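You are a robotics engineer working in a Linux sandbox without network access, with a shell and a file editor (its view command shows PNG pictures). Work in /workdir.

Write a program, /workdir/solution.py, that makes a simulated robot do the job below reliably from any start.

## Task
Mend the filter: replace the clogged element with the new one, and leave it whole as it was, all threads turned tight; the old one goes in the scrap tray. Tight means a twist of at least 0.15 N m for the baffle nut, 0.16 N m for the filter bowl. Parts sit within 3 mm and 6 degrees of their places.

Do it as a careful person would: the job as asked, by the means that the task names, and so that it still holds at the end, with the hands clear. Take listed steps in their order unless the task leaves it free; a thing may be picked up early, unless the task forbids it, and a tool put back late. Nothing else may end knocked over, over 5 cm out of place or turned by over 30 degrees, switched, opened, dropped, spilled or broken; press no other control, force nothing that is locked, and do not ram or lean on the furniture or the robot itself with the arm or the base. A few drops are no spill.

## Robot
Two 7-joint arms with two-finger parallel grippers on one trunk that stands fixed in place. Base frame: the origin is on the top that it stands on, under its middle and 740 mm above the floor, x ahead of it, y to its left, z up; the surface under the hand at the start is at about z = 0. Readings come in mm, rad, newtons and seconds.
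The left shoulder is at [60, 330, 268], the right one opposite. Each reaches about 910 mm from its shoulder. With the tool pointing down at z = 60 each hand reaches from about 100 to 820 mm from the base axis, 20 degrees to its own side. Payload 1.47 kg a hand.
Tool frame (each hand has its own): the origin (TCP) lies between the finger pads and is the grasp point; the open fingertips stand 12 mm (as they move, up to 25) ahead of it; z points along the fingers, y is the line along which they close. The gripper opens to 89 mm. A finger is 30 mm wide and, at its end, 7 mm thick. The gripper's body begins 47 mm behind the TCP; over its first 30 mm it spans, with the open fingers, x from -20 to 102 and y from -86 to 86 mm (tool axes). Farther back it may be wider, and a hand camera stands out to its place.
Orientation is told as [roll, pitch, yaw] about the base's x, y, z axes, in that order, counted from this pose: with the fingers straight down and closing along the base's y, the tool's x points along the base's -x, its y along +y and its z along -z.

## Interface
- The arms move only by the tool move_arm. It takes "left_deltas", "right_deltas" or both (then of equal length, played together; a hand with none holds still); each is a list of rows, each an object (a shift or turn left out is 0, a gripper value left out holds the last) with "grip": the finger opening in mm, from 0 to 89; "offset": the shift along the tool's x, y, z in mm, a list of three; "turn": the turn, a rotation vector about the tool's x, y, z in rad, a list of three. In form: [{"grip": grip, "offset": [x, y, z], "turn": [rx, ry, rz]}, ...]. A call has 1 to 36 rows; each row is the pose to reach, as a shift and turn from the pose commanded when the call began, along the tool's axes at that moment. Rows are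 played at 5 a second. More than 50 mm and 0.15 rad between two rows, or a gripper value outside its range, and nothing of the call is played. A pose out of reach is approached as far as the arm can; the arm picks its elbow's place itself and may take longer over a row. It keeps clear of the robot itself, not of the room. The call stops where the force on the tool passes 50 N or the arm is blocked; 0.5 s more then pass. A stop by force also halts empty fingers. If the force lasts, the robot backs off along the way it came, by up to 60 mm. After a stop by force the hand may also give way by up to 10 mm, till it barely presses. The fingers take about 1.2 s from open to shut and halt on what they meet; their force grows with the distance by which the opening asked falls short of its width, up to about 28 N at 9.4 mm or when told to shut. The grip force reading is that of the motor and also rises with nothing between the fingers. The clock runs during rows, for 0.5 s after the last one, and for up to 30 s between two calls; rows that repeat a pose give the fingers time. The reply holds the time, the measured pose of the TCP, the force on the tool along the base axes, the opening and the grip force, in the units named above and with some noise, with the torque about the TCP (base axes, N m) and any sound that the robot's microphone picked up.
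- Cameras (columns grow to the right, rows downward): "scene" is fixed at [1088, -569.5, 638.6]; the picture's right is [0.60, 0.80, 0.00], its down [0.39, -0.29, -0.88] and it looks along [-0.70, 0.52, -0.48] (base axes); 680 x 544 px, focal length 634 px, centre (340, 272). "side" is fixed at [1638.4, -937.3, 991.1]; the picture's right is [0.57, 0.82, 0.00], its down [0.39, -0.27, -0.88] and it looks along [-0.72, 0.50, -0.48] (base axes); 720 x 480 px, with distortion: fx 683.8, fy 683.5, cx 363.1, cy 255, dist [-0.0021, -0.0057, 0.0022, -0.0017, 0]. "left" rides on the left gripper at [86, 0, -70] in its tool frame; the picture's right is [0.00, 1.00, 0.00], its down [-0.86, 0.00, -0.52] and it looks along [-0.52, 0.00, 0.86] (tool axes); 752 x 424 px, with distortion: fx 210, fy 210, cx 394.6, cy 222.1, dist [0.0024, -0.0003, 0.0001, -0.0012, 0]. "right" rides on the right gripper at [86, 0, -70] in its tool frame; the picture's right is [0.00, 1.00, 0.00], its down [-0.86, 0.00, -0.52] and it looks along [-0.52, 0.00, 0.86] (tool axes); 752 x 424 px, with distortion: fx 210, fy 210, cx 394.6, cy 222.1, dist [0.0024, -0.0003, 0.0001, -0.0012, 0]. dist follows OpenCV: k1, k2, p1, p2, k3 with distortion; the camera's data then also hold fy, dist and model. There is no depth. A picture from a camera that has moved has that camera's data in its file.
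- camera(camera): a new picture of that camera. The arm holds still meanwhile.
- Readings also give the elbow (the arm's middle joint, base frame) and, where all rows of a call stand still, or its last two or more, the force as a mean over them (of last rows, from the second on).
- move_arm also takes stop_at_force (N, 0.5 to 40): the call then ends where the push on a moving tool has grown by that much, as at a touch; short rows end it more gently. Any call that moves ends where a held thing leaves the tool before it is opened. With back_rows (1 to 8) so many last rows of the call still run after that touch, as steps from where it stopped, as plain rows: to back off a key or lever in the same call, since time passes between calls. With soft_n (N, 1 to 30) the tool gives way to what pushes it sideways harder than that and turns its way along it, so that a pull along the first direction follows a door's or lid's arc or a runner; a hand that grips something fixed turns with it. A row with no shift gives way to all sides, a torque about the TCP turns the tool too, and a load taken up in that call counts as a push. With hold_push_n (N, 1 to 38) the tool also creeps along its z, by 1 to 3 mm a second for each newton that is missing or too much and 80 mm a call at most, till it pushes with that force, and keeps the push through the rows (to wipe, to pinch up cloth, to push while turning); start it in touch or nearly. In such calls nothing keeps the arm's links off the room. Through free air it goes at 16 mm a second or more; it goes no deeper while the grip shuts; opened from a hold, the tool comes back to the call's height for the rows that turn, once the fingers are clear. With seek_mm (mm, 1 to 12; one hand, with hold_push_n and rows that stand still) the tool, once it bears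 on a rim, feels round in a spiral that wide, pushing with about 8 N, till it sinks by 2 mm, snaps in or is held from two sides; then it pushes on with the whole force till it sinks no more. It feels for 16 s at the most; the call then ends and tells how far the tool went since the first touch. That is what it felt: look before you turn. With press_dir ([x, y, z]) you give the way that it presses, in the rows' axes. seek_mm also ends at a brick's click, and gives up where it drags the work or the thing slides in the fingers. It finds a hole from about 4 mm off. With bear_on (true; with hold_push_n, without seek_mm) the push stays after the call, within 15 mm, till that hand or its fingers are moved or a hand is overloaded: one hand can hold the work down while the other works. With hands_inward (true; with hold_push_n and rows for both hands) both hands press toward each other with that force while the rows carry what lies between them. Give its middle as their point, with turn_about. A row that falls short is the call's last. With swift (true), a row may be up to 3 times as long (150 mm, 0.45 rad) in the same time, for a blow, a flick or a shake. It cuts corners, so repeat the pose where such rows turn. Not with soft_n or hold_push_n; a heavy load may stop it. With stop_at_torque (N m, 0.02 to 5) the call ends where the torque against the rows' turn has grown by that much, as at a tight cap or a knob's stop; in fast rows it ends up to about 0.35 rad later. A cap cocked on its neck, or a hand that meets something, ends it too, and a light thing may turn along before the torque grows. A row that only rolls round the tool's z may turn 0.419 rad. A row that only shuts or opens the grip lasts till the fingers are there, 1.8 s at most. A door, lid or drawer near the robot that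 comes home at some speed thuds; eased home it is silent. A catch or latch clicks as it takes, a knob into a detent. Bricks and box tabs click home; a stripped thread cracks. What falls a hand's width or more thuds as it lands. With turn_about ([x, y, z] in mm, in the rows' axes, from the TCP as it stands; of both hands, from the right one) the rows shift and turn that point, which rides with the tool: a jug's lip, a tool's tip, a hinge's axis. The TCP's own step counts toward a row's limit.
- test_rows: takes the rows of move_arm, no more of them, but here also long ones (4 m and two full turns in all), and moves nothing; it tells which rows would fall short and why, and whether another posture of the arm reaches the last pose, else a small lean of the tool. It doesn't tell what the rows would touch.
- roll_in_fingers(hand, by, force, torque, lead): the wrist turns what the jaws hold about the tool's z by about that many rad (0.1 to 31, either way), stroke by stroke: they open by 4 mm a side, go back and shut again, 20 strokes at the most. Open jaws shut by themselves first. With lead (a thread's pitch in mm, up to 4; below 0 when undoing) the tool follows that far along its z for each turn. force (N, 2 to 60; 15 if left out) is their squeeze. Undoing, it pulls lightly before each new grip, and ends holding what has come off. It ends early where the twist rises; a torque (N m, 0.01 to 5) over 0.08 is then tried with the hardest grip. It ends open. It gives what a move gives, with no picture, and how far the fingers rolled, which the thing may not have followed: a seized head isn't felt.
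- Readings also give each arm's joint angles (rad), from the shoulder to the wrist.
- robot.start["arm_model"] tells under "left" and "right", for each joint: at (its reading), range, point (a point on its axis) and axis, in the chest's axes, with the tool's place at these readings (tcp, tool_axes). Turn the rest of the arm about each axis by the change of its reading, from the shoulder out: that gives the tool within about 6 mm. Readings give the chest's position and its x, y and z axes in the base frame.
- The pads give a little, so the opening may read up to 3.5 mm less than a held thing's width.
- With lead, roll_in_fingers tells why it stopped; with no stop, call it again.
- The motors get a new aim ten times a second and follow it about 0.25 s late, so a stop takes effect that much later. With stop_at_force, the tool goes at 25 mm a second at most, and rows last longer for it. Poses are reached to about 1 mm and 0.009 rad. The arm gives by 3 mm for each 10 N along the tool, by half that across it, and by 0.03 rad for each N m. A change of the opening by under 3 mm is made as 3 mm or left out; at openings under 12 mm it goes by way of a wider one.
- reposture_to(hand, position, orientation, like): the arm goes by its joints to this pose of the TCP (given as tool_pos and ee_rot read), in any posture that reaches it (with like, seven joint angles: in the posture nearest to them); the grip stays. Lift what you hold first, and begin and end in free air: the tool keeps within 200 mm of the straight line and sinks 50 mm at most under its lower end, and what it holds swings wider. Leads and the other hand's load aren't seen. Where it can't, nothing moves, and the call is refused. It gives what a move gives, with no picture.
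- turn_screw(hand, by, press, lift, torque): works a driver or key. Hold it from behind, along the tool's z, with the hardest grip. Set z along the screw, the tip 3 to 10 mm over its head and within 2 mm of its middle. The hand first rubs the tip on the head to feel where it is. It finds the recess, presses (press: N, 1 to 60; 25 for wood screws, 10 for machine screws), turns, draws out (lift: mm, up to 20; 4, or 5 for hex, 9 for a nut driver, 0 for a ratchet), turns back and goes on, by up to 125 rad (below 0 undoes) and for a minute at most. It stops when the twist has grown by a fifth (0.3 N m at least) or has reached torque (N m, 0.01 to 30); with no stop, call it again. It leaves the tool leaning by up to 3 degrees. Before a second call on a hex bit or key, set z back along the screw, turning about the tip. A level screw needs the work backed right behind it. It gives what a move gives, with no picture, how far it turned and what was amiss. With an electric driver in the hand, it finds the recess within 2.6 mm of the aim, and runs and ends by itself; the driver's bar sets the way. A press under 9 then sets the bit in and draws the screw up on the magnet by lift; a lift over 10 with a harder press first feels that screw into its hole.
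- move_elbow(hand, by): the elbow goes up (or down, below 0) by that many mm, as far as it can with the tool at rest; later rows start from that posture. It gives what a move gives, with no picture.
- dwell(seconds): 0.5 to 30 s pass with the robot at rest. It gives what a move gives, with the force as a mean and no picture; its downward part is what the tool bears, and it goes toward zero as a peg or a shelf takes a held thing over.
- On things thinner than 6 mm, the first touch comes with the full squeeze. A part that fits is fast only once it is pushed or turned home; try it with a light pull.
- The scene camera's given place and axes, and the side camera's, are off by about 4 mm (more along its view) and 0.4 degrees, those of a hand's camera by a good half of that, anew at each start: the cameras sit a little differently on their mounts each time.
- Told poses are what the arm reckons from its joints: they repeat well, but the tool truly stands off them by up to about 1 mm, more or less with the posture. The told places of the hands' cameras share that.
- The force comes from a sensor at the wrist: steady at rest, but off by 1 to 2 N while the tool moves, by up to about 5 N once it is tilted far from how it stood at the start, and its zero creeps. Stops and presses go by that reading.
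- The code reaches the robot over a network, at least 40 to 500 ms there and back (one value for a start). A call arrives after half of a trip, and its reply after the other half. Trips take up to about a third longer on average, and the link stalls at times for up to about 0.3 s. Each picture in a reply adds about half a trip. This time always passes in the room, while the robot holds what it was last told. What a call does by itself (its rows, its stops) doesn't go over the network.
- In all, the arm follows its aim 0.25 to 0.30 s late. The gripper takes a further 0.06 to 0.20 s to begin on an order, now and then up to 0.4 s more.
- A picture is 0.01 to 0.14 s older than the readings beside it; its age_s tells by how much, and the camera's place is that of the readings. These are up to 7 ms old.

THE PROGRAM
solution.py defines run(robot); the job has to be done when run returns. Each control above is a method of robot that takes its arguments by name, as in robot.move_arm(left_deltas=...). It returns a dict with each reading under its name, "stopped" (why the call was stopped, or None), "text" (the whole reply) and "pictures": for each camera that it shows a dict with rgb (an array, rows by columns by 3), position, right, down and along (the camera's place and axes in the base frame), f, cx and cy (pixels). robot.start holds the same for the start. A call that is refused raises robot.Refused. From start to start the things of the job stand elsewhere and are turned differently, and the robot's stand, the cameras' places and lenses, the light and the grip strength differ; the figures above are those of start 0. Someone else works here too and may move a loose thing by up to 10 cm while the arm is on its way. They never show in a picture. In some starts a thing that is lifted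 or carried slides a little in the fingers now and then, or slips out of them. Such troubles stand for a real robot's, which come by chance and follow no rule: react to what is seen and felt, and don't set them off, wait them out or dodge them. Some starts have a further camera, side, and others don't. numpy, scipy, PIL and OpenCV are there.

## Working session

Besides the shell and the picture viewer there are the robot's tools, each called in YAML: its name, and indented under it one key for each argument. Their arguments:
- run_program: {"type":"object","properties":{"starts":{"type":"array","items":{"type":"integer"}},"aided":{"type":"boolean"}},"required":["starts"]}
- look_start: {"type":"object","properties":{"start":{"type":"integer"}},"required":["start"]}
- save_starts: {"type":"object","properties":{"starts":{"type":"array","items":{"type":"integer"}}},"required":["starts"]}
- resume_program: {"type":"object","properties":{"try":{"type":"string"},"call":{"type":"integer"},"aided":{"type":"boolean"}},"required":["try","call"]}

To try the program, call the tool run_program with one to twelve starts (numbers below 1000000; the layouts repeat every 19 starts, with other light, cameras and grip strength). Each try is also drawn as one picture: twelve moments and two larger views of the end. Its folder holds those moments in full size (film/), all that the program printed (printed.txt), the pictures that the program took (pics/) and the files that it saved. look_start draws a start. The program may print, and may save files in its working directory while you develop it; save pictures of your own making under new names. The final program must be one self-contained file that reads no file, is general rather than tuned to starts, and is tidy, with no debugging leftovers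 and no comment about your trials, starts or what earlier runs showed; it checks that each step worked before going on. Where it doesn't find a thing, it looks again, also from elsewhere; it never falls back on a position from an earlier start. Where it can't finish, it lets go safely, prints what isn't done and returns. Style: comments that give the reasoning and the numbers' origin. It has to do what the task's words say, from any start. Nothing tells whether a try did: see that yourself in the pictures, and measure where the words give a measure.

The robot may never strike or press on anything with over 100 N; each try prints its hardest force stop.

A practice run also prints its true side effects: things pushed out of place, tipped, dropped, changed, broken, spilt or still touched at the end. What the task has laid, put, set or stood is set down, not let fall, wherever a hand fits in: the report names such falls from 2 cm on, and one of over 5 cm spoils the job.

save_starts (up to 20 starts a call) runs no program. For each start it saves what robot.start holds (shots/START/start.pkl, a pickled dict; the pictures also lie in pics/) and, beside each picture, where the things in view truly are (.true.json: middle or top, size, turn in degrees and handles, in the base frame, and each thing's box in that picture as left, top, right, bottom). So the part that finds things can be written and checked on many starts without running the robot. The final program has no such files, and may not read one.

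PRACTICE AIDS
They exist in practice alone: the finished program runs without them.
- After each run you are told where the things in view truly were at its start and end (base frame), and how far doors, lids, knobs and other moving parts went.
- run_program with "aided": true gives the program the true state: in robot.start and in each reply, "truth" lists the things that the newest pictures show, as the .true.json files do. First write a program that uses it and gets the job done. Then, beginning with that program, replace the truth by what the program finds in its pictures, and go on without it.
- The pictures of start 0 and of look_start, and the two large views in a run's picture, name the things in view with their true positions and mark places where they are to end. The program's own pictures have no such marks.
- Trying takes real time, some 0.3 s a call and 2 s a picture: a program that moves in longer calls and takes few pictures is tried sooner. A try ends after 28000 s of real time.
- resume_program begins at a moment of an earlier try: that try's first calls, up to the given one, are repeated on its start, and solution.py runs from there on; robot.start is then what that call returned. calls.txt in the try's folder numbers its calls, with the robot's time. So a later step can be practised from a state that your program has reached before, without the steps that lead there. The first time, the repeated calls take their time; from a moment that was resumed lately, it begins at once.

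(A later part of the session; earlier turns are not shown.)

```bash
cd /workdir && cat dev/build.sh && wc -l src/*.py && cat src/a_head.py src/c_arm.py
```

```text
#!/bin/bash
# build.sh [shim files...]
cd /workdir; cat src/*.py "$@" > solution.py; python3 -m py_compile solution.py && wc -l solution.py
  182 src/a_head.py
  298 src/c_arm.py
   71 src/d_view.py
  114 src/e_eyes.py
  473 src/f_job.py
 1138 total
"""Changes the element of an air filter.

The guard, the bowl and the baffle nut come off and are stood on the bench, the clogged element goes in the scrap
tray, and the new element and the three parts go on in the opposite order. Things are found by matching their outlines
in the hand cameras' pictures. Each step is checked by grip width, touch, twist, sound or sight, and is done again
from where the part then is if the check fails.

Lengths are in mm, angles in rad and forces in N. A pose is (x, y, z, yaw, tilt) in the base frame.
"""
from dataclasses import dataclass
from itertools import cycle

import cv2
import numpy as np
from scipy.spatial.transform import Rotation

UP = np.array([0.0, 0.0, 1.0])


class Setback(Exception):
    """A step failed and may be tried again."""


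def heading(yaw):
    return np.stack([np.cos(yaw), np.sin(yaw), np.zeros_like(yaw, float)], axis=-1)


def at(xy, z):
    return np.array([xy[0], xy[1], z], float)


def unit(vectors):
    return vectors / np.linalg.norm(vectors, axis=-1, keepdims=True)


def wrap(angle):
    return (angle + np.pi) % (2 * np.pi) - np.pi


def tool_axes(yaw, tilt=0.0):
    """The tool's axes as columns. At no tilt the fingers point down; a tilt above 0 raises the camera's side."""
    ahead, lean = heading(yaw), np.asarray(tilt)[..., None]
    return np.stack([UP * np.sin(lean) - ahead * np.cos(lean), heading(yaw + np.pi / 2),
                     -UP * np.cos(lean) - ahead * np.sin(lean)], axis=-1)


def placed(points, pose):
    """A thing's own points in the base frame. It stands upright at no tilt and lies along its yaw at a right angle."""
    pose = np.asarray(pose, float)
    axes = tool_axes(pose[..., 3], pose[..., 4]) * (-1, 1, -1)
    return points @ np.swapaxes(axes, -1, -2) + pose[..., None, :3]


def round_body(*circles):
    """Points on circles, each given as (radius, height)."""
    return np.vstack([heading(np.arange(24) * np.pi / 12) * radius + UP * height for radius, height in circles])


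def square_body(half_length, half_width, *heights):
    """Points on a rectangle at each of these heights."""
    rim = [(u, v) for u in np.linspace(-1, 1, 5) for v in np.linspace(-1, 1, 5) if max(abs(u), abs(v)) == 1]
    return np.array([(u * half_length, v * half_width, z) for z in heights for u, v in rim])


# ---------------------------------------------------------------------------------------------------------------------
# The things. Their sizes were measured with the cameras, the fingers' opening and the fingertips' touch.
# ---------------------------------------------------------------------------------------------------------------------

# How a patch differs from what lies round it, as weights on log red, green and blue. The divisor is the least
# difference that such a patch shows against the grey bench, so a true edge gives 1 or more.
LIGHT = np.array([1, 1, 1]) / 0.6
BLUE = np.array([-1, 0, 1]) / 0.25
BLUISH = np.array([-1, 0, 1]) / 0.07
RED = np.array([1, -1, 0]) / 0.4


@dataclass(frozen=True, eq=False)
class Thing:
    name: str
    patches: list   # convex bodies, each as (points, colour), whose outlines show in a picture
    step: float     # spacing of the guesses in a search, small against the thing
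    yaws: tuple     # the turns that look different


@dataclass(frozen=True, eq=False)
class Part(Thing):
    radius: float
    height: float
    seat: float         # z of its foot when it is home on the filter
    width: float        # the fingers' opening when they hold it
    hold: float         # height of the pads' middle over its foot
    rest: float = 0     # how far over its seat it rests before it is turned or pushed home
    rim: float = 43     # how far over its seat it meets the filter if it is off centre
    pitch: float = 0    # of its thread
    face: tuple = ()    # (opening, height over its foot) of a flat face that both fingertips can touch from above


GUARD_WALL = round_body((27, 0), (27, 64))
DRAIN_CAP = round_body((7, 88), (7, 96), (2.5, 102))
STUD_TOP, TRAY_FLOOR = 105.0, 4.0


def element(name, colour):
    patches = [(round_body((13, 0), (13, 34)), colour), (round_body((13, 34)), colour), (round_body((3, 33)), -LIGHT)]
    return Part(name, patches, 4, (0,), radius=13, height=34, seat=62, width=25.6, hold=23)


# The clogged element is brown: darker than the bench, and less red than the tray.
OLD, NEW = element("clogged element", -LIGHT - RED), element("new element", LIGHT)
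GUARD = Part("bowl guard", [(GUARD_WALL, BLUE), (round_body((27, 64)), BLUE), (round_body((24.2, 64)), -BLUE)], 7, (0,),
             radius=27, height=64, seat=50, width=54.3, hold=54, rest=1, rim=88, face=(47, 64))
BOWL = Part("filter bowl", [(round_body((23, 0), (23, 86)), BLUISH), (round_body((21, 88)), BLUISH), (DRAIN_CAP, -LIGHT)],
            5, (0,), radius=23, height=102, seat=50, width=46.4, hold=63, rest=6, rim=11, pitch=2, face=(24, 88))
# The nut is held by its knob, with the fingertips just over the flange.
NUT = Part("baffle nut", [(round_body((16, 0), (16, 3), (12.3, 14)), -LIGHT), (round_body((12.3, 14)), -LIGHT),
                          (round_body((3.4, 14)), -LIGHT)],
           4, (0,), radius=16, height=14, seat=96, width=24.8, hold=17, rest=6, rim=9, pitch=1, face=(12, 14))
FILTER = Thing("filter", [(square_body(60, 45, 0, 8), BLUISH), (GUARD_WALL + UP * GUARD.seat, BLUE),
                          (DRAIN_CAP + UP * BOWL.seat, -LIGHT)], 11, tuple(np.arange(10) * np.pi / 10))
TRAY = Thing("scrap tray", [(square_body(70, 55, 0, 30), RED)], 12, tuple(np.arange(12) * np.pi / 12))
# The leaflet is a sheet of 420 x 305 that leans back by 30 degrees; its place is the middle of its lower edge.
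SHEET = (square_body(210, 152.5, 0) + (0, 152.5, 0)) @ Rotation.from_euler("x", -np.pi / 3).as_matrix()
LEAFLET = Thing("leaflet", [(SHEET, LIGHT)], 22, tuple(np.arange(42) * np.pi / 21))

SHOULDERS = {"left": np.array([60.0, 330.0, 268.0]), "right": np.array([60.0, -330.0, 268.0])}


class Bench:
    """What is known of where the things are, and how much room they leave."""

    def __init__(self):
        self.places = {}                        # poses of the things that stand or lie on the bench
        self.stack = [OLD, NUT, BOWL, GUARD]    # the parts that are on the filter

    @property
    def stack_top(self):
        return max([STUD_TOP] + [part.seat + part.height for part in self.stack])

    def local(self, thing, points):
        """Where points lie along and across a thing."""
        pose = self.places[thing]
        return [(points[..., :2] - pose[:2]) @ heading(pose[3] + turn)[:2] for turn in (0, np.pi / 2)]

    def off_tray(self, points):
        """How far outside the tray's walls points lie; below 0 inside."""
        if TRAY not in self.places:
            return np.full(points.shape[:-1], 1000.0)
        u, v = self.local(TRAY, points)
        return np.maximum(abs(u) - 68, abs(v) - 53)

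    def clearance(self, points, without=()):
        """About how far each point is from the nearest thing or the robot's fixed parts."""
        x, y, z = np.moveaxis(points, -1, 0)

        def post(centre, radius, top):
            return np.maximum(np.hypot(x - centre[0], y - centre[1]) - radius, z - top)

        def box(u, v, half_length, half_width, top):
            return np.maximum(np.maximum(abs(u) - half_length, abs(v) - half_width), z - top)

        gaps = [np.full(x.shape, 1000.0)]
        if "robot" not in without:
            # The arms' columns, and the mast with its foot.
            gaps += [post(shoulder, 65, 600) for shoulder in SHOULDERS.values()]
            gaps += [post((0, 0), 25, 600), post((0, 0), 45, 60), box(x, y, 75, 30, 90)]
        for thing, pose in self.places.items():
            if thing in without:
                continue
            u, v = self.local(thing, points)
            if thing is FILTER:
                # The plate with its bolts, the head with its ports, the boss, and what is stacked on that.
                gaps += [box(u, v, 60, 46, 14), box(u, v, 56, 34, 50), post(pose, 22, 62),
                         post(pose, max([3] + [part.radius for part in self.stack]), self.stack_top)]
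            elif thing is TRAY:
                gaps.append(np.maximum(abs(self.off_tray(points)) - 2, z - 30))
            elif thing is LEAFLET:
                # The wedge under the sheet, back to the end of its prop.
                gaps.append(np.max([abs(u) - 210, z * 0.5 - v * 0.866, v - 195, z - 265], axis=0))
            else:
                middles = placed(np.outer([0, 0.5, 1], UP) * thing.height, pose)
                gaps += [post(p, thing.radius, p[2] + thing.radius * abs(np.sin(pose[4]))) for p in middles]
        return np.min(gaps, axis=0)


# ---------------------------------------------------------------------------------------------------------------------
# The arms
# ---------------------------------------------------------------------------------------------------------------------

# From the arm model: the wrist lies behind and beside the TCP, and upper arm and forearm add up to 649.
WRIST_BACK, WRIST_ASIDE, WRIST_RADIUS, WRIST_REACH = 247.0, 76.0, 50.0, 642.0
# The last joint is in the middle of its range when the tool's yaw is half a turn from the bearing off the shoulder.
# That yaw less the bearing is called the roll here. Near the ends of the range the whole arm winds itself up.
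ROLL_RANGE = np.pi - 0.7
# The middle of the pads lies this far ahead of the TCP when they hold one of the parts.
PAD_AHEAD = 12.0


def tip_reach(width):
    """How far the fingertips stand ahead of the TCP at an opening, as measured by touching the bench."""
    return float(np.interp(width, [26, 46, 54, 70, 89], [25.5, 23.7, 22.8, 19.0, 13.0]))


def hand_points(width):
    """Points on the hand's skin in the tool frame: fingers, palm, body, camera and wrist."""
    half, tip = width / 2, tip_reach(width)
    points = [(x, side * (half + out), z) for x in (-15, 0, 15) for side in (-1, 1)
              for out, z in ((0, tip), (7, tip), (12, tip - 22), (24, tip - 45), (42, -47))]
    points += [(x, y, -47) for x in (-20, 20) for y in (-45, -15, 15, 45)]
    points += [(x, y, z) for x in (-40, 40) for y in (-60, -20, 20, 60) for z in (-80, -120)]
    points += [(-58, y, -90) for y in (-20, 20)]
    points += [(x, y, z) for x in (50, 76, 102) for y in (-16, 16) for z in (-50, -90)]
    return np.vstack([points, round_body(*[(WRIST_RADIUS, z) for z in (-170, -230, -290)])[::3]])


class Link:
    """Passes calls to the robot and keeps its newest readings."""

    def __init__(self, robot):
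        self.robot = robot
        self.reading = robot.start
        self.snaps = 0      # how often the microphone has heard a push fit go home

    def ask(self, control, **arguments):
        try:
            return getattr(self.robot, control)(**arguments)
        except self.robot.Refused as refusal:
            raise Setback(f"{control} was refused: {refusal}") from None

    def move(self, control, **arguments):
        self.reading = self.ask(control, **arguments)
        self.snaps += any(line.startswith("heard") and "snap" in line for line in self.reading["text"].splitlines())
        return self.reading


class Arm:
    """Plans and makes the moves of one arm."""

    def __init__(self, link, bench, side):
        self.link, self.bench, self.side = link, bench, side
        self.shoulder = SHOULDERS[side]
        self.home = self.bearing(self.pos)
        self.mount = np.zeros(6)    # how its camera sits off the told place: a shift and a turn in the camera's axes
        self.held = None
        self.lean = 0.0             # the tool's tilt at which the held part is upright
        self.shunned = []           # poses that the arm turned out not to reach

    def read(self, name):
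        return np.array(self.link.reading[f"{self.side}_{name}"], float)

    @property
    def pos(self):
        return self.read("tool_pos")

    @property
    def axes(self):
        return Rotation.from_euler("xyz", self.read("ee_rot")).as_matrix() @ tool_axes(0)

    @property
    def pad(self):
        return self.pos + PAD_AHEAD * self.axes[:, 2]

    @property
    def width(self):
        return float(self.read("width"))

    @property
    def load(self):
        """Points on the held part, in the tool frame."""
        if not self.held:
            return np.zeros((0, 3))
        return (self.held.patches[0][0] - UP * self.held.hold) @ tool_axes(0, self.lean) + UP * PAD_AHEAD

    @property
    def twisted(self):
        """Whether the upper arm has rolled over. The first joint is then at its end, and the tool strays as it turns."""
        return abs(self.read("joint angles")[2]) > 1.4

    @property
    def pose(self):
        """The last joint tells which whole turn the yaw is in, so that no move winds that joint past its end."""
        axes = self.axes
        yaw = np.arctan2(-axes[0, 1], axes[1, 1])
        rough = self.bearing(self.pos) + np.pi + self.read("joint angles")[6] * np.sign(self.shoulder[1])
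        return np.array([*self.pos, rough + wrap(yaw - rough), np.arctan2(axes[2, 0], -axes[2, 2])])

    def bearing(self, points):
        return np.arctan2(points[..., 1] - self.shoulder[1], points[..., 0] - self.shoulder[0])

    def distance(self, points):
        return np.linalg.norm(points[..., :2] - self.shoulder[:2], axis=-1)

    def wrist(self, poses):
        along = tool_axes(poses[..., 3], poses[..., 4])[..., 2]
        out = heading(self.bearing(poses))
        aside = unit(out - along * np.sum(out * along, axis=-1, keepdims=True))
        return poses[..., :3] - WRIST_BACK * along - WRIST_ASIDE * aside

    def stretch(self, poses):
        return np.linalg.norm(self.wrist(poses) - self.shoulder, axis=-1)

    def strain(self, poses):
        """How far the arm is from comfort: folded up it meets itself, and stretched out it has no play."""
        stretch = self.stretch(poses)
        return np.maximum(230 - stretch, 0) + np.maximum(stretch - 590, 0)

    def room(self, poses, width, without=()):
        """The least gap between the things on the bench and the hand, its load and the forearm, at each pose."""
        points = np.vstack([hand_points(width), self.load[::3]])
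        hand = points @ np.swapaxes(tool_axes(poses[..., 3], poses[..., 4]), -1, -2) + poses[..., None, :3]
        wrist = self.wrist(poses)[..., None, :]
        forearm = wrist + unit(self.shoulder - wrist) * np.array([[0], [60], [120]])
        return np.minimum(self.bench.clearance(hand, without).min(axis=-1),
                          self.bench.clearance(forearm, (*without, "robot")).min(axis=-1) - WRIST_RADIUS)

    def route(self, goal, width):
        """Poses on an arc round the shoulder to the goal, raised over whatever is in the way; or None."""
        ends = np.array([self.pose, goal])
        share = np.linspace(0, 1, 25)
        poses = ends[0] + share[:, None] * (ends[1] - ends[0])
        radius, bearing = (np.interp(share, [0, 1], of(ends)) for of in (self.distance, self.bearing))
        poses[:, :2] = (self.shoulder + radius[:, None] * heading(bearing))[:, :2]
        # A gap of 25 is wanted all along, but near an end no more than grows from what that end has.
        gone = np.linalg.norm(poses[:, None, :2] - ends[:, :2], axis=-1)
        wanted = np.minimum(25, np.min(self.room(ends, width) - 1 + gone / 3, axis=1))
        for _ in range(40):
            tight = self.room(poses, width) < wanted
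            if not tight.any():
                break
            poses[tight, 2] += 10
        else:
            return None
        # One rise and one fall, begun a pose early and ended a pose late, since the arm cuts corners.
        z = np.minimum(np.maximum.accumulate(poses[:, 2]), np.maximum.accumulate(poses[::-1, 2])[::-1])
        poses[1:-1, 2] = np.max([z[:-2], z[1:-1], z[2:]], axis=0)
        return poses[1:] if self.stretch(poses[1:]).max() < WRIST_REACH else None

    def around(self, points, tilts=(0.0,)):
        """Aims with the pads at one of these points, at any roll and any of these tilts."""
        return [(*point, self.bearing(point) + np.pi + turn, tilt)
                for point in points for turn in np.arange(-7, 8) * np.pi / 10 for tilt in tilts]

    def plan(self, aims, hover, width, without=()):
        """Picks the easiest of the aims (poses of the pads' middle) that the hand can sink to from so far above.

        Gives the way to the pose above it and the TCP's pose at the aim, or None.
        """
        poses = np.array(aims, float).reshape(-1, 5)
        axes = tool_axes(poses[:, 3], poses[:, 4])
        roll = (poses[:, 3] - self.bearing(poses)) % (2 * np.pi)
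        poses[:, 3] = self.bearing(poses) + roll
        poses[:, :3] -= PAD_AHEAD * axes[..., 2]
        columns = poses[:, None] + np.outer([0, 15, 30, hover / 2, hover], [0, 0, 1, 0, 0])
        room = self.room(columns, width, without).min(axis=1)
        usable = (room > 3) & (abs(roll - np.pi) < ROLL_RANGE) & (self.stretch(columns).max(axis=1) < WRIST_REACH)
        usable &= poses[:, 2] + (axes[:, 2] @ hand_points(width).T).min(axis=1) > 2
        for pose in self.shunned:
            usable &= np.linalg.norm((poses - pose) / (30, 30, 30, 0.7, 0.2), axis=1) > 1
        cost = 12 * abs(roll - np.pi) + 40 * abs(poses[:, 4]) + self.strain(poses) / 2 - 2 * np.minimum(room, 25)
        for index in [i for i in np.argsort(cost) if usable[i]][:40]:
            way = self.route(columns[index, -1], width)
            if way is not None and self.can_follow([*way, poses[index]]):
                return way, poses[index]
        return None

    def spaced(self, way, step, turn, ease=False):
        """Poses along a way that are at most a step and a turn apart; eased, they start and end slowly."""
        way = np.vstack([self.pose, way])
        change = np.diff(way, axis=0)
        rows = np.maximum(np.linalg.norm(change[:, :3], axis=1) / step, np.hypot(*change[:, 3:].T) / turn)
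        rows = np.r_[0, np.cumsum(rows + 1e-6)]
        share = np.linspace(0, 1, int(rows[-1] * (np.pi / 2 if ease else 1)) + 2)[1:]
        if ease:
            share = (1 - np.cos(np.pi * share)) / 2
        return [np.array([np.interp(part * rows[-1], rows, column) for column in way.T]) for part in share]

    def rows_to(self, poses):
        """Rows for these poses. A turn goes on growing past half a turn, or the arm would take the other way round."""
        pos, axes, rows, last = self.pos, self.axes, [], np.zeros(3)
        for pose in poses:
            turn = Rotation.from_matrix(axes.T @ tool_axes(*pose[3:])).as_rotvec()
            last = turn if np.linalg.norm(turn - last) < np.pi else turn - 2 * np.pi * unit(turn)
            rows.append({"offset": (axes.T @ (pose[:3] - pos)).tolist(), "turn": last.tolist()})
        return rows

    def can_follow(self, way):
        poses = self.spaced(way, 50, 0.4)
        poses = poses[::-1][::len(poses) // 36 + 1][::-1]
        return "would fall short" not in self.link.ask("test_rows", **{self.side + "_deltas": self.rows_to(poses)})["text"]

    def play(self, rows, **options):
        """Plays rows and tells why they ended early, if they did. Fingers that close further have lost their load."""
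        reply = self.link.move("move_arm", **{self.side + "_deltas": rows}, **options)
        if self.held and self.width < self.held.width - 5:
            part, self.held = self.held, None
            if np.linalg.norm(self.pad[:2] - self.bench.places[FILTER][:2]) < 12:
                self.bench.stack.append(part)
            raise Setback(f"the {part.name} slipped out of the fingers")
        return reply["stopped"] or ("out of reach" if "out of reach" in reply["text"] else "")

    def follow(self, way, step, grip=None, **options):
        """Moves along a way in calls of up to 36 rows and under half a turn; tells why it ended early, if it did."""
        poses = self.spaced(way, step, 0.13, ease="stop_at_force" not in options)
        poses.append(poses[-1])
        while poses:
            count, start = 1, self.pose
            while count < min(36, len(poses)) and np.abs(poses[count][3:] - start[3:]).sum() < 3:
                count += 1
            rows = self.rows_to(poses[:count])
            if grip is not None:
                rows[0]["grip"] = float(grip)
            stop = self.play(rows, **options)
            if stop:
                return stop
            poses = poses[count:]
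        return ""

    def travel(self, way, width):
        stop = self.follow(way, 30) if self.held else self.follow(way, 40, width)
        if stop:
            self.shunned.append(way[-1])
            raise Setback(f"the {self.side} arm was held up on its way: {stop}")

    def go_to(self, xy, z, roll):
        """Takes the hand, pointing down, to this height or as much higher as it needs; tells whether it could."""
        goals = np.array([(*xy[:2], z + up, self.bearing(xy) + roll, 0) for up in range(0, 200, 20)])
        goals = goals[self.room(goals, 89) > 12]
        way = self.route(goals[0], 89) if len(goals) else None
        if way is None or not self.can_follow(way):
            return False
        self.travel(way, 89)
        return True

    def park(self, roll=None):
        """Raises the hand on the bearing that it started on: swung outward, the elbow could meet a wall."""
        place = at(self.shoulder + 350 * heading(self.home), 540)
        if roll is None and np.linalg.norm(self.pos - place) < 10:
            return
        roll = roll or np.clip(self.pose[3] - self.bearing(self.pos), 0.6, 2 * np.pi - 0.6)
        if not self.go_to(place, place[2], roll):
            raise Setback(f"the {self.side} arm can't get out of the way")

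    def unwind(self):
        """High over the bench, brings the joints back to the plain posture with the elbow straight up."""
        self.follow([self.pose + (0, 0, 420 - self.pos[2], 0, 0)], 30)
        bearing = self.bearing(self.pos)
        place = at(self.shoulder + np.clip(self.distance(self.pos), 300, 550) * heading(bearing), 450)
        like = [-bearing * np.sign(self.shoulder[1]), 0, 0, 1.4, 0, 1.5, 0]
        self.link.move("reposture_to", hand=self.side, position=place.tolist(),
                       orientation=[0.0, 0.0, float(wrap(bearing + np.pi))], like=[float(angle) for angle in like])

    def level(self, pose, z, step=20):
        """Moves to a height on the upright line through a pose."""
        return self.follow([np.array([*pose[:2], z, *pose[3:]])], step)

    def feel(self, pose, z, force):
        """Sinks slowly on that line toward a height; tells why it ended early, if it did."""
        way = [np.array([*pose[:2], height, *pose[3:]]) for height in (max(z, self.pos[2] - 3), z)]
        return self.follow(way, 4, stop_at_force=force)

    def touch(self, pose, z):
        """Sinks until it meets something, which should be at height z; tells how much higher it was, or None.

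        3 N is just over the sensor's noise while the tool moves, so an early stop counts only once it repeats.
        """
        last = np.inf
        for _ in range(5):
            if "force" not in self.feel(pose, z - 10, 3):
                return None
            if self.pos[2] < z + 1.2 or self.pos[2] > last - 0.7:
                break
            last = self.pos[2]
        return self.pos[2] - z

    def open(self, width):
        self.held = None
        self.play([{"grip": float(min(width, 89))}] * 2)

    def close_on(self, part):
        self.play([{"grip": 0}] * 2)
        return abs(self.width - part.width) < 3
```

```bash
cd /workdir && cat src/f_job.py
```

```text
# ---------------------------------------------------------------------------------------------------------------------
# The job
# ---------------------------------------------------------------------------------------------------------------------

# Scores of a fit: enough where a thing was last seen, enough elsewhere, and too good for the thing to be elsewhere.
LIKELY, FOUND, SURE = 0.30, 0.38, 0.5
# Hands and loads cross the bench this high: over the tallest loose part, wherever someone may have put it.
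HOVER = BOWL.height + 18
# Tilts for where the hand can't point straight down: out at arm's length, or close under the shoulder.
TILTS = tuple(np.radians([0, 15, -15, 28, -25, 36, 43, 50]))
# A lying part is stood up by turning the hand from one of these tilts to the other. The camera allows no lower one.
ERECTING_TILTS = np.radians([60, -30])
# Twists to screw home and then to make sure with. The task asks for 0.15 and 0.16 N m in the thread, and the wrist
# also feels some friction that the thread doesn't get.
HOME_TORQUE, TIGHT_TORQUE = 0.22, 0.3


class Job:
    def __init__(self, robot):
        self.link = Link(robot)
        self.bench = Bench()
        self.arms = [Arm(self.link, self.bench, side) for side in SHOULDERS]    # later with the working arm first
        self.lookout_rolls = cycle([None, np.pi, 2.0, 4.3])
        self.overviews = []     # views of the whole bench
        self.home_heights = {}  # how high over its seat each threaded part felt before it was undone
        self.to_do = [("take off the", GUARD, self.set_aside), ("unscrew the", BOWL, self.set_aside),
                      ("unscrew the", NUT, self.set_aside), ("scrap the", OLD, self.scrap),
                      ("fit the", NEW, self.mount), ("screw on the", NUT, self.mount),
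                      ("screw on the", BOWL, self.mount), ("snap on the", GUARD, self.mount)]

    # ----- Finding things -----

    def look(self, arm):
        return self.without_leaflet(View(self.link.ask("camera", camera=arm.side)["pictures"][arm.side], arm))

    def without_leaflet(self, view):
        """The leaflet's drawings look like the parts."""
        if LEAFLET in self.bench.places:
            view.hide(placed(SHEET, self.bench.places[LEAFLET]))
        return view

    def find(self, thing, views, centre, reach, enough, lying=False):
        """Searches round a centre, where nothing else stands; notes the place and tells whether it was found."""
        bench = self.bench
        searches = [(grid(centre, reach, thing.step, yaws=thing.yaws), thing.yaws[-1] / len(thing.yaws))]
        if lying and isinstance(thing, Part) and thing.height > 2 * thing.radius:
            searches.append((grid(centre, reach, 7, thing.radius, np.arange(14) * np.pi / 7, np.pi / 2), 0.45))
        results = []
        for guesses, turn in searches:
            if isinstance(thing, Part):
                guesses[bench.off_tray(guesses) < 0, 2] += TRAY_FLOOR
                middles = placed(UP[None] * thing.height / 2, guesses)[:, 0] * (1, 1, 0)
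                guesses = guesses[bench.clearance(middles, (thing,)) > thing.radius - 5]
            results.append(search(thing, views, guesses, turn))
        pose, score = max(results, key=lambda result: result[1])
        if score > enough:
            bench.places[thing] = pose
        return score > enough

    def find_near(self, thing, view, wanted=True):
        """Finds a thing where it was last seen, or as far from there as someone may have moved it.

        A part beside the hand's way may just be hidden, so it takes a sure match to believe that it has moved.
        """
        last = self.bench.places[thing]
        turn = 0.05 if thing is TRAY or last[4] else 0
        values, score = fit(thing, [view], last, (3, 3, 0, turn, 0), passes=3)
        enough = max(score, FOUND) if wanted or thing is TRAY else SURE
        if score < SURE and self.find(thing, [view], last, 120, enough, lying=wanted):
            return True
        if score > LIKELY:
            self.bench.places[thing] = values[:5]
        return score > LIKELY

    def survey(self, things, lying=False):
        """Looks over the whole bench with both hands, turned another way each time, till the things are found."""
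        # From so high a part is ten pixels wide. In the end a faint match will do, since a closer look follows.
        for least in (FOUND, FOUND, FOUND, LIKELY, LIKELY):
            roll = next(self.lookout_rolls)
            for arm in self.arms:
                arm.park(roll)
            views = [self.look(arm) for arm in self.arms]
            self.overviews += views
            for thing in things:
                enough = SURE if thing is LEAFLET else least
                if thing not in self.bench.places:
                    self.find(thing, [self.without_leaflet(view) for view in views], (550, 0), 520, enough, lying)
            if all(thing in self.bench.places for thing in things):
                return
        missing = [thing.name for thing in things if thing not in self.bench.places and thing is not LEAFLET]
        if missing:
            raise Setback("can't find the " + " or the ".join(missing))

    def locate(self, part):
        """If a part is lost, looks for it from three sides of where the hand missed it, and then all over the bench."""
        if part in (*self.bench.places, *self.bench.stack, *(arm.held for arm in self.arms)):
            return
        arm = min(self.arms, key=lambda arm: arm.pos[2])
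        centre = arm.pad
        for roll in (np.pi, 1.6, 4.7):
            if arm.go_to(centre, 260, roll) and self.find(part, [self.look(arm)], centre, 200, FOUND, lying=True):
                return
        self.survey([part], lying=True)

    def get_bearings(self):
        """Finds the things, then measures the filter's axis and the working arm's camera mount together.

        The camera is told only to about 2.5 mm and 0.25 degrees. That error turns with the hand and the filter doesn't,
        so views from four sides and two heights tell them apart.
        """
        self.survey([LEAFLET, FILTER, TRAY, NEW])
        rough = self.bench.places[FILTER]
        self.arms.sort(key=lambda arm: arm.distance(rough))
        arm = self.arms[0]
        stations = [(3.2, 245), (4.3, 180), (2.1, 195), (1.0, 260)]
        views = [self.look(arm) for roll, z in stations if arm.go_to(rough, z, roll)]
        if len(views) >= 3 and self.find(FILTER, views[:1], rough, 22, LIKELY):
            spread = (3, 3, 0, 0.05, 0, 2, 2, 3, 0.004, 0.004, 0.004)
            values, score = fit(FILTER, views, self.bench.places[FILTER], spread, passes=4)
            if score > SURE:
                self.bench.places[FILTER], arm.mount = values[:5], values[5:]
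                return
        del self.bench.places[FILTER]
        raise Setback("can't make out the filter from near by")

    def review(self, arm, wanted=None):
        """Checks the loose things round the hand; tells whether any of them has moved."""
        view, moved = self.look(arm), False
        view.hide(arm.pos + 1.15 * arm.load @ arm.axes.T)
        near = [thing for thing, pose in self.bench.places.items()
                if thing not in (FILTER, LEAFLET) and np.linalg.norm(pose[:2] - arm.pos[:2]) < 220]
        for thing in sorted(near, key=lambda thing: (thing is not TRAY, thing is not wanted)):
            last = self.bench.places[thing]
            if not self.find_near(thing, view, thing is wanted) and thing is wanted:
                del self.bench.places[thing]
                raise Setback(f"the {thing.name} isn't where it was")
            change = self.bench.places[thing] - last
            moved |= bool(np.linalg.norm(change[:3]) > 5 or abs(wrap(change[3])) > 0.05)
        return moved

    def in_hand(self, arm, guess, spread):
        """Where the held part's foot is seen in the tool frame, near a guess and with the fingers pointing down."""
        values, _ = fit(arm.held, [self.look(arm)], (*(arm.pos + arm.axes @ guess), 0, 0), spread, passes=3)
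        return arm.axes.T @ (values[:3] - arm.pos)

    # ----- On the bench -----

    def use(self, arm):
        for other in self.arms:
            if other is not arm:
                other.park()

    def approach(self, arm, aims, width, wanted=None):
        """Brings the hand over the best of aims() and looks round, anew if things have moved; gives the pose below."""
        self.use(arm)
        for _ in range(4):
            plan = arm.plan(aims(), HOVER, width, without=(wanted,) if isinstance(wanted, Part) else ())
            if plan is None:
                return None
            arm.travel(plan[0], width)
            if not self.review(arm, wanted):
                break
        return plan[1]

    def grip_aims(self, arm, part, tilts):
        pose = self.bench.places[part]
        point = placed(UP[None] * part.hold, pose)[0]
        if not pose[4]:
            return arm.around([point], tilts)
        # The hand leans toward the top of a lying part, so that it is over the part once that stands. The corners of
        # the tilted fingertips reach 20 below the pads' middle.
        point[2] = max(point[2], pose[2] - part.radius + 23)
        return [(*point, pose[3] + np.pi * (tilt < 0), tilt) for tilt in ERECTING_TILTS if len(tilts) > 1]

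    def pick(self, arm, part, tilts):
        """Grips a part on the bench and leaves the hand there; tells whether the arm could get at it."""
        width = part.width + 24
        pose = self.approach(arm, lambda: self.grip_aims(arm, part, tilts), width, part)
        if pose is None:
            return False
        # A second look from just over the part is good to 1 mm, and shows if it was moved at the last moment.
        place = self.bench.places[part]
        aim = placed(UP[None] * part.hold, place)[0]
        pose[:2] = (aim - PAD_AHEAD * tool_axes(*pose[3:])[:, 2])[:2]
        arm.level(pose, pose[2] + part.height - part.hold + 45, 30)
        seen = self.find_near(part, self.look(arm))
        change = placed(UP[None] * part.hold, self.bench.places[part])[0] - aim
        if not seen or np.linalg.norm(change) > 6:
            raise Setback(f"the {part.name} has moved")
        pose[:2] += change[:2]
        arm.level(pose, arm.pos[2] - 15)
        if arm.feel(pose, pose[2], 6) or arm.pos[2] > pose[2] + 3:
            arm.shunned.append(pose)
            raise Setback(f"the fingers didn't get down round the {part.name}")
        if not arm.close_on(part):
            raise Setback(f"the fingers missed the {part.name}")
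        arm.held, arm.lean = part, pose[4] - np.sign(pose[4]) * place[4]
        del self.bench.places[part]
        return True

    def lift(self, arm):
        pose = arm.pose
        arm.level(pose, pose[2] + HOVER)

    def free_spots(self, arms):
        """The best places to stand a part: bare bench, near the filter, in easy reach and well away from the rest."""
        centre = self.bench.places[FILTER]
        spots = grid(centre, 280, 20)
        spots = spots[np.linalg.norm(spots[:, :2] - centre[:2], axis=1) < 290]
        rings = placed(round_body((45, 0))[::3], spots)
        bare = np.any([view.shows_bench(rings) for view in self.overviews], axis=0).all(axis=1)
        gap = np.minimum(self.bench.clearance(spots[:, :3]), self.bench.off_tray(spots))
        # The hand needs 70 round a part. With 150, it still fits after someone has moved one thing toward another.
        cost = np.linalg.norm(spots[:, :2] - centre[:2], axis=1) / 4 + 500 * ~bare
        cost += 3 * np.maximum(70 - gap, 0) + 0.7 * np.maximum(150 - gap, 0)
        cost += sum(arm.strain(spots + (0, 0, 30, 0, 0)) for arm in arms)
        return spots[np.argsort(cost)[:6], :3]

    def tray_aims(self, arm, tilts):
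        spots = [(0, 0), (-20, 0), (20, 0), (-35, 0), (35, 0), (0, -18), (0, 18)]
        points = placed(np.array([at(spot, TRAY_FLOOR + OLD.hold) for spot in spots]), self.bench.places[TRAY])
        return arm.around(points, tilts)

    def put_down(self, arm, aims, wanted=None):
        """Sets the held part down at one of aims() and looks whether it stays; tells whether the arm got there."""
        part, width = arm.held, arm.held.width + 12
        pose = self.approach(arm, aims, width, wanted)
        if pose is None:
            return False
        # The fingers open only once the part is felt to stand. It may have slid down in them by up to 20.
        arm.level(pose, pose[2] + 30, 30)
        high = arm.touch(pose, pose[2])
        if high is None or high > 20:
            arm.shunned.append(pose)
            raise Setback(f"the {part.name} didn't come to stand")
        arm.open(width)
        self.bench.places[part] = np.array([*arm.pad[:2], TRAY_FLOOR if wanted is TRAY else 0, 0, 0])
        arm.level(pose, pose[2] + HOVER, 30)
        self.review(arm, part)
        return True

    # ----- On the filter -----

    def over_filter(self, arm, part, width, tilt=0.0, unwound=False):
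        """Brings the hand over the filter, its load or fingertips 25 clear; gives the pose that holds the part home."""
        self.use(arm)
        point = at(self.bench.places[FILTER], part.seat + part.hold)
        hover = self.bench.stack_top + 25 + (part.hold if arm.held else 13) - point[2]
        plan = arm.plan(arm.around([point], [tilt]), hover, width, without=(FILTER,))
        if plan is None:
            raise Setback("the filter is out of reach")
        arm.travel(plan[0], width)
        if arm.twisted and not unwound:
            arm.unwind()
            return self.over_filter(arm, part, width, tilt, unwound=True)
        return plan[1]

    def height_of(self, arm, part, pose, most):
        """Feels with both fingertips how high over its seat a threaded part is, or None if it isn't there."""
        width, face = part.face
        home = part.seat + face + tip_reach(width)
        arm.level(pose, home + most + 5)
        arm.open(width)
        high = arm.touch(pose, home)
        arm.level(pose, arm.pos[2] + 6)
        return high

    def roll(self, arm, part, by, force, **limit):
        reply = self.link.move("roll_in_fingers", hand=arm.side, by=by, force=force, lead=np.sign(by) * part.pitch, **limit)
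        return abs(reply["fingers rolled"]), reply["stopped"] or ""

    def unscrew(self, arm, part):
        """A moderate squeeze undoes a thread that is just tight; the hardest is for when that gets nowhere."""
        thread, rolled, stop = 2 * np.pi * part.rest / part.pitch, 0.0, ""
        while rolled < 2 * thread + 20:
            hard = stop or rolled > thread + 8
            turn, stop = self.roll(arm, part, -31, 55, torque=0.8) if hard else self.roll(arm, part, -31, 30)
            rolled += max(turn, 5)
            if "come off" in stop and abs(arm.width - part.width) < 3:
                return
        raise Setback(f"the {part.name} doesn't come off its thread")

    def take_off(self, arm, part, tilt=0.0):
        width = part.width + 26
        pose = self.over_filter(arm, part, width, tilt)
        high = self.height_of(arm, part, pose, part.rim) if part.pitch else 0.0
        if high is not None:
            self.home_heights.setdefault(part, high)
            arm.open(width)
            if arm.feel(pose, pose[2] + high, 6) and arm.feel(pose, pose[2] + high, 8):
                raise Setback(f"the fingers didn't get down round the {part.name}")
        if high is None or not arm.close_on(part):
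            self.bench.stack.remove(part)
            raise Setback(f"the {part.name} isn't on the filter")
        if part.pitch:
            self.unscrew(arm, part)
        self.bench.stack.remove(part)
        arm.held, arm.lean = part, tilt
        # Slowly at first, for the guard's catch; on the way up the wrist turns back to the middle of its range.
        arm.level(arm.pose, arm.pos[2] + 20, 5)
        stop = arm.level(pose, pose[2] + self.bench.stack_top + 20 - part.seat)
        if stop:
            raise Setback(f"the {part.name} doesn't lift off: {stop}")

    def lower_on(self, arm, part, pose, gripped):
        """Lowers the held part till it rests on its thread, catch or seat.

        If it stops high, it has either slid down in the fingers or stands off centre on the rim or the stud. Only then
        does it feel its way, for one that is on already would be dragged askew.
        """
        rest, limit = pose[2] + part.rest, min(0.45 * (part.rim - part.rest), 3)
        arm.level(pose, min(pose[2] + part.rim + 18, arm.pos[2]))
        high = arm.touch(pose, rest)
        if high is not None and high > limit:
            # Comparing two looks cancels the camera's errors.
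            slid = self.in_hand(arm, gripped + 3 * UP, (0.3, 0.3, 5))[2] - gripped[2]
            if slid > part.height / 4:
                raise Setback(f"the {part.name} has slid too far in the fingers")
            if high - slid > limit:
                arm.play([{}] * 5, hold_push_n=6, seek_mm=4)
            high = arm.pos[2] - rest - slid
        if high is None or high > limit + 0.7:
            raise Setback(f"the {part.name} didn't go on")

    def screw_home(self, arm, part, pose):
        """A thread that binds early is crossed, so the twist counts only with the part back at its old height."""
        thread, rolled, stop = 2 * np.pi * part.rest / part.pitch, 0.0, ""
        while not stop and rolled < thread + 15:
            turn, stop = self.roll(arm, part, 31, 30, torque=HOME_TORQUE)
            rolled += max(turn, 1)
        seated = "torque" in stop and rolled > thread / 2
        if seated:
            # The pads may slip just short of this twist, so it needn't be reached; a second go gains a few degrees.
            for _ in range(2):
                self.roll(arm, part, 1, 30, torque=TIGHT_TORQUE)
        high = self.height_of(arm, part, pose, part.rim)
        if not seated or high is None or high - self.home_heights[part] > 1.5:
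            raise Setback(f"the {part.name} didn't screw home")

    def snap_home(self, arm, part, pose, snaps):
        """The catch takes about 20 N, more than the grip is sure to hold, so the fingertips press on the rim."""
        width, face = part.face
        rim = part.seat + part.rest + face + tip_reach(width)
        arm.level(pose, rim + 8)
        arm.open(width)
        arm.level(pose, rim + 1)
        for _ in range(20):
            if self.link.snaps > snaps or arm.read("force")[2] > 35 or arm.pos[2] < rim - 6:
                break
            arm.play([{"offset": [0, 0, 1.5]}] * 2)
        for _ in range(2):
            arm.level(pose, rim + 8)
        if self.link.snaps == snaps:
            raise Setback(f"the {part.name} didn't snap home")

    # ----- The steps -----

    def grasp(self, part, tilt=0.0):
        """Gets a part into a hand from wherever it is; gives that arm."""
        self.locate(part)
        for arm in self.arms:
            if arm.held is part:
                return arm
        if part in self.bench.stack:
            self.take_off(self.arms[0], part, tilt)
            return self.arms[0]
        for arm in self.arms:
            if self.pick(arm, part, TILTS):
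                self.lift(arm)
                return arm
        del self.bench.places[part]
        raise Setback(f"the {part.name} is out of reach")

    def set_aside(self, part, for_arms=()):
        arm = self.grasp(part)
        users = {arm, self.arms[0], *for_arms}
        if not self.put_down(arm, lambda: arm.around(self.free_spots(users) + UP * part.hold, [arm.lean])):
            raise Setback(f"there is no way to set the {part.name} down")

    def scrap(self, part):
        if TRAY not in self.bench.places:
            self.survey([TRAY])
        self.locate(part)
        if part not in self.bench.places or self.bench.off_tray(self.bench.places[part]) > 0:
            # The element is gripped at the tilt that the hand will have in the tray, so that it stands up there.
            plan = self.arms[0].plan(self.tray_aims(self.arms[0], TILTS), HOVER, part.width + 12)
            arm = self.grasp(part, plan[1][4] if plan else 0.0)
            if not any(self.put_down(arm, lambda: self.tray_aims(arm, tilts), TRAY) for tilts in ([arm.lean], TILTS)):
                self.set_aside(part, self.arms)
                arm = self.arms[1]
                if self.pick(arm, part, TILTS):
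                    self.lift(arm)
                    self.put_down(arm, lambda: self.tray_aims(arm, TILTS), TRAY)
        if part not in self.bench.places or self.bench.off_tray(self.bench.places[part]) > 0:
            raise Setback(f"the {part.name} isn't in the tray")

    def mount(self, part):
        """Takes a part straight from above, by way of a better place if need be, and puts it home on the filter."""
        arm = self.arms[0]
        self.locate(part)
        if part not in self.bench.places or not self.pick(arm, part, [0.0]):
            self.set_aside(part)
            if not self.pick(arm, part, [0.0]):
                raise Setback(f"the {part.name} can't be gripped from above")
        gripped = self.in_hand(arm, UP * (PAD_AHEAD + part.hold), (2.5, 2.5))
        self.lift(arm)
        pose = self.over_filter(arm, part, part.width)
        snaps = self.link.snaps
        self.lower_on(arm, part, pose, gripped)
        self.bench.stack.append(part)
        arm.held = None
        if part.pitch:
            self.screw_home(arm, part, pose)
        else:
            arm.open(part.width + 12)
        if part is GUARD:
            self.snap_home(arm, part, pose, snaps)
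        arm.level(pose, self.bench.stack_top + 45)

    def back_off(self, unwind):
        """After a setback: frees an empty hand from whatever it has closed on, and raises it clear of everything."""
        for arm in self.arms:
            if arm.pos[2] < 245:
                if not arm.held:
                    arm.open(arm.width + 14)
                if arm.level(arm.pose, 250):
                    arm.level(arm.pose, 250)
            if unwind and arm.pos[2] < 500:
                arm.unwind()

    def insist(self, step, *arguments):
        """Tries a step up to eight times. A setback that comes twice running may be due to the arm's posture."""
        last, again = None, False
        for _ in range(8):
            try:
                if last:
                    self.back_off(unwind=again)
                return step(*arguments)
            except Setback as setback:
                print(f"Setback: {setback}.")
                last, again = str(setback), str(setback) == last and not again
        raise Setback(last)

    def mend(self):
        self.insist(self.get_bearings)
        while self.to_do:
            _, part, step = self.to_do[0]
            self.insist(step, part)
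            del self.to_do[0]

    def withdraw(self):
        """Sets down what is still held and takes the hands away."""
        for arm in self.arms:
            if arm.held:
                self.set_aside(arm.held)
        for arm in self.arms:
            arm.park()


def run(robot):
    job = Job(robot)
    try:
        job.mend()
        print("The filter is mended.")
    except Setback:
        print("Not done: " + "; ".join(f"{verb} {part.name}" for verb, part, _ in job.to_do) + ".")
        job.insist(lambda: job.back_off(False))
    try:
        job.insist(job.withdraw)
    except Setback:
        print("The hands couldn't be taken away.")
```

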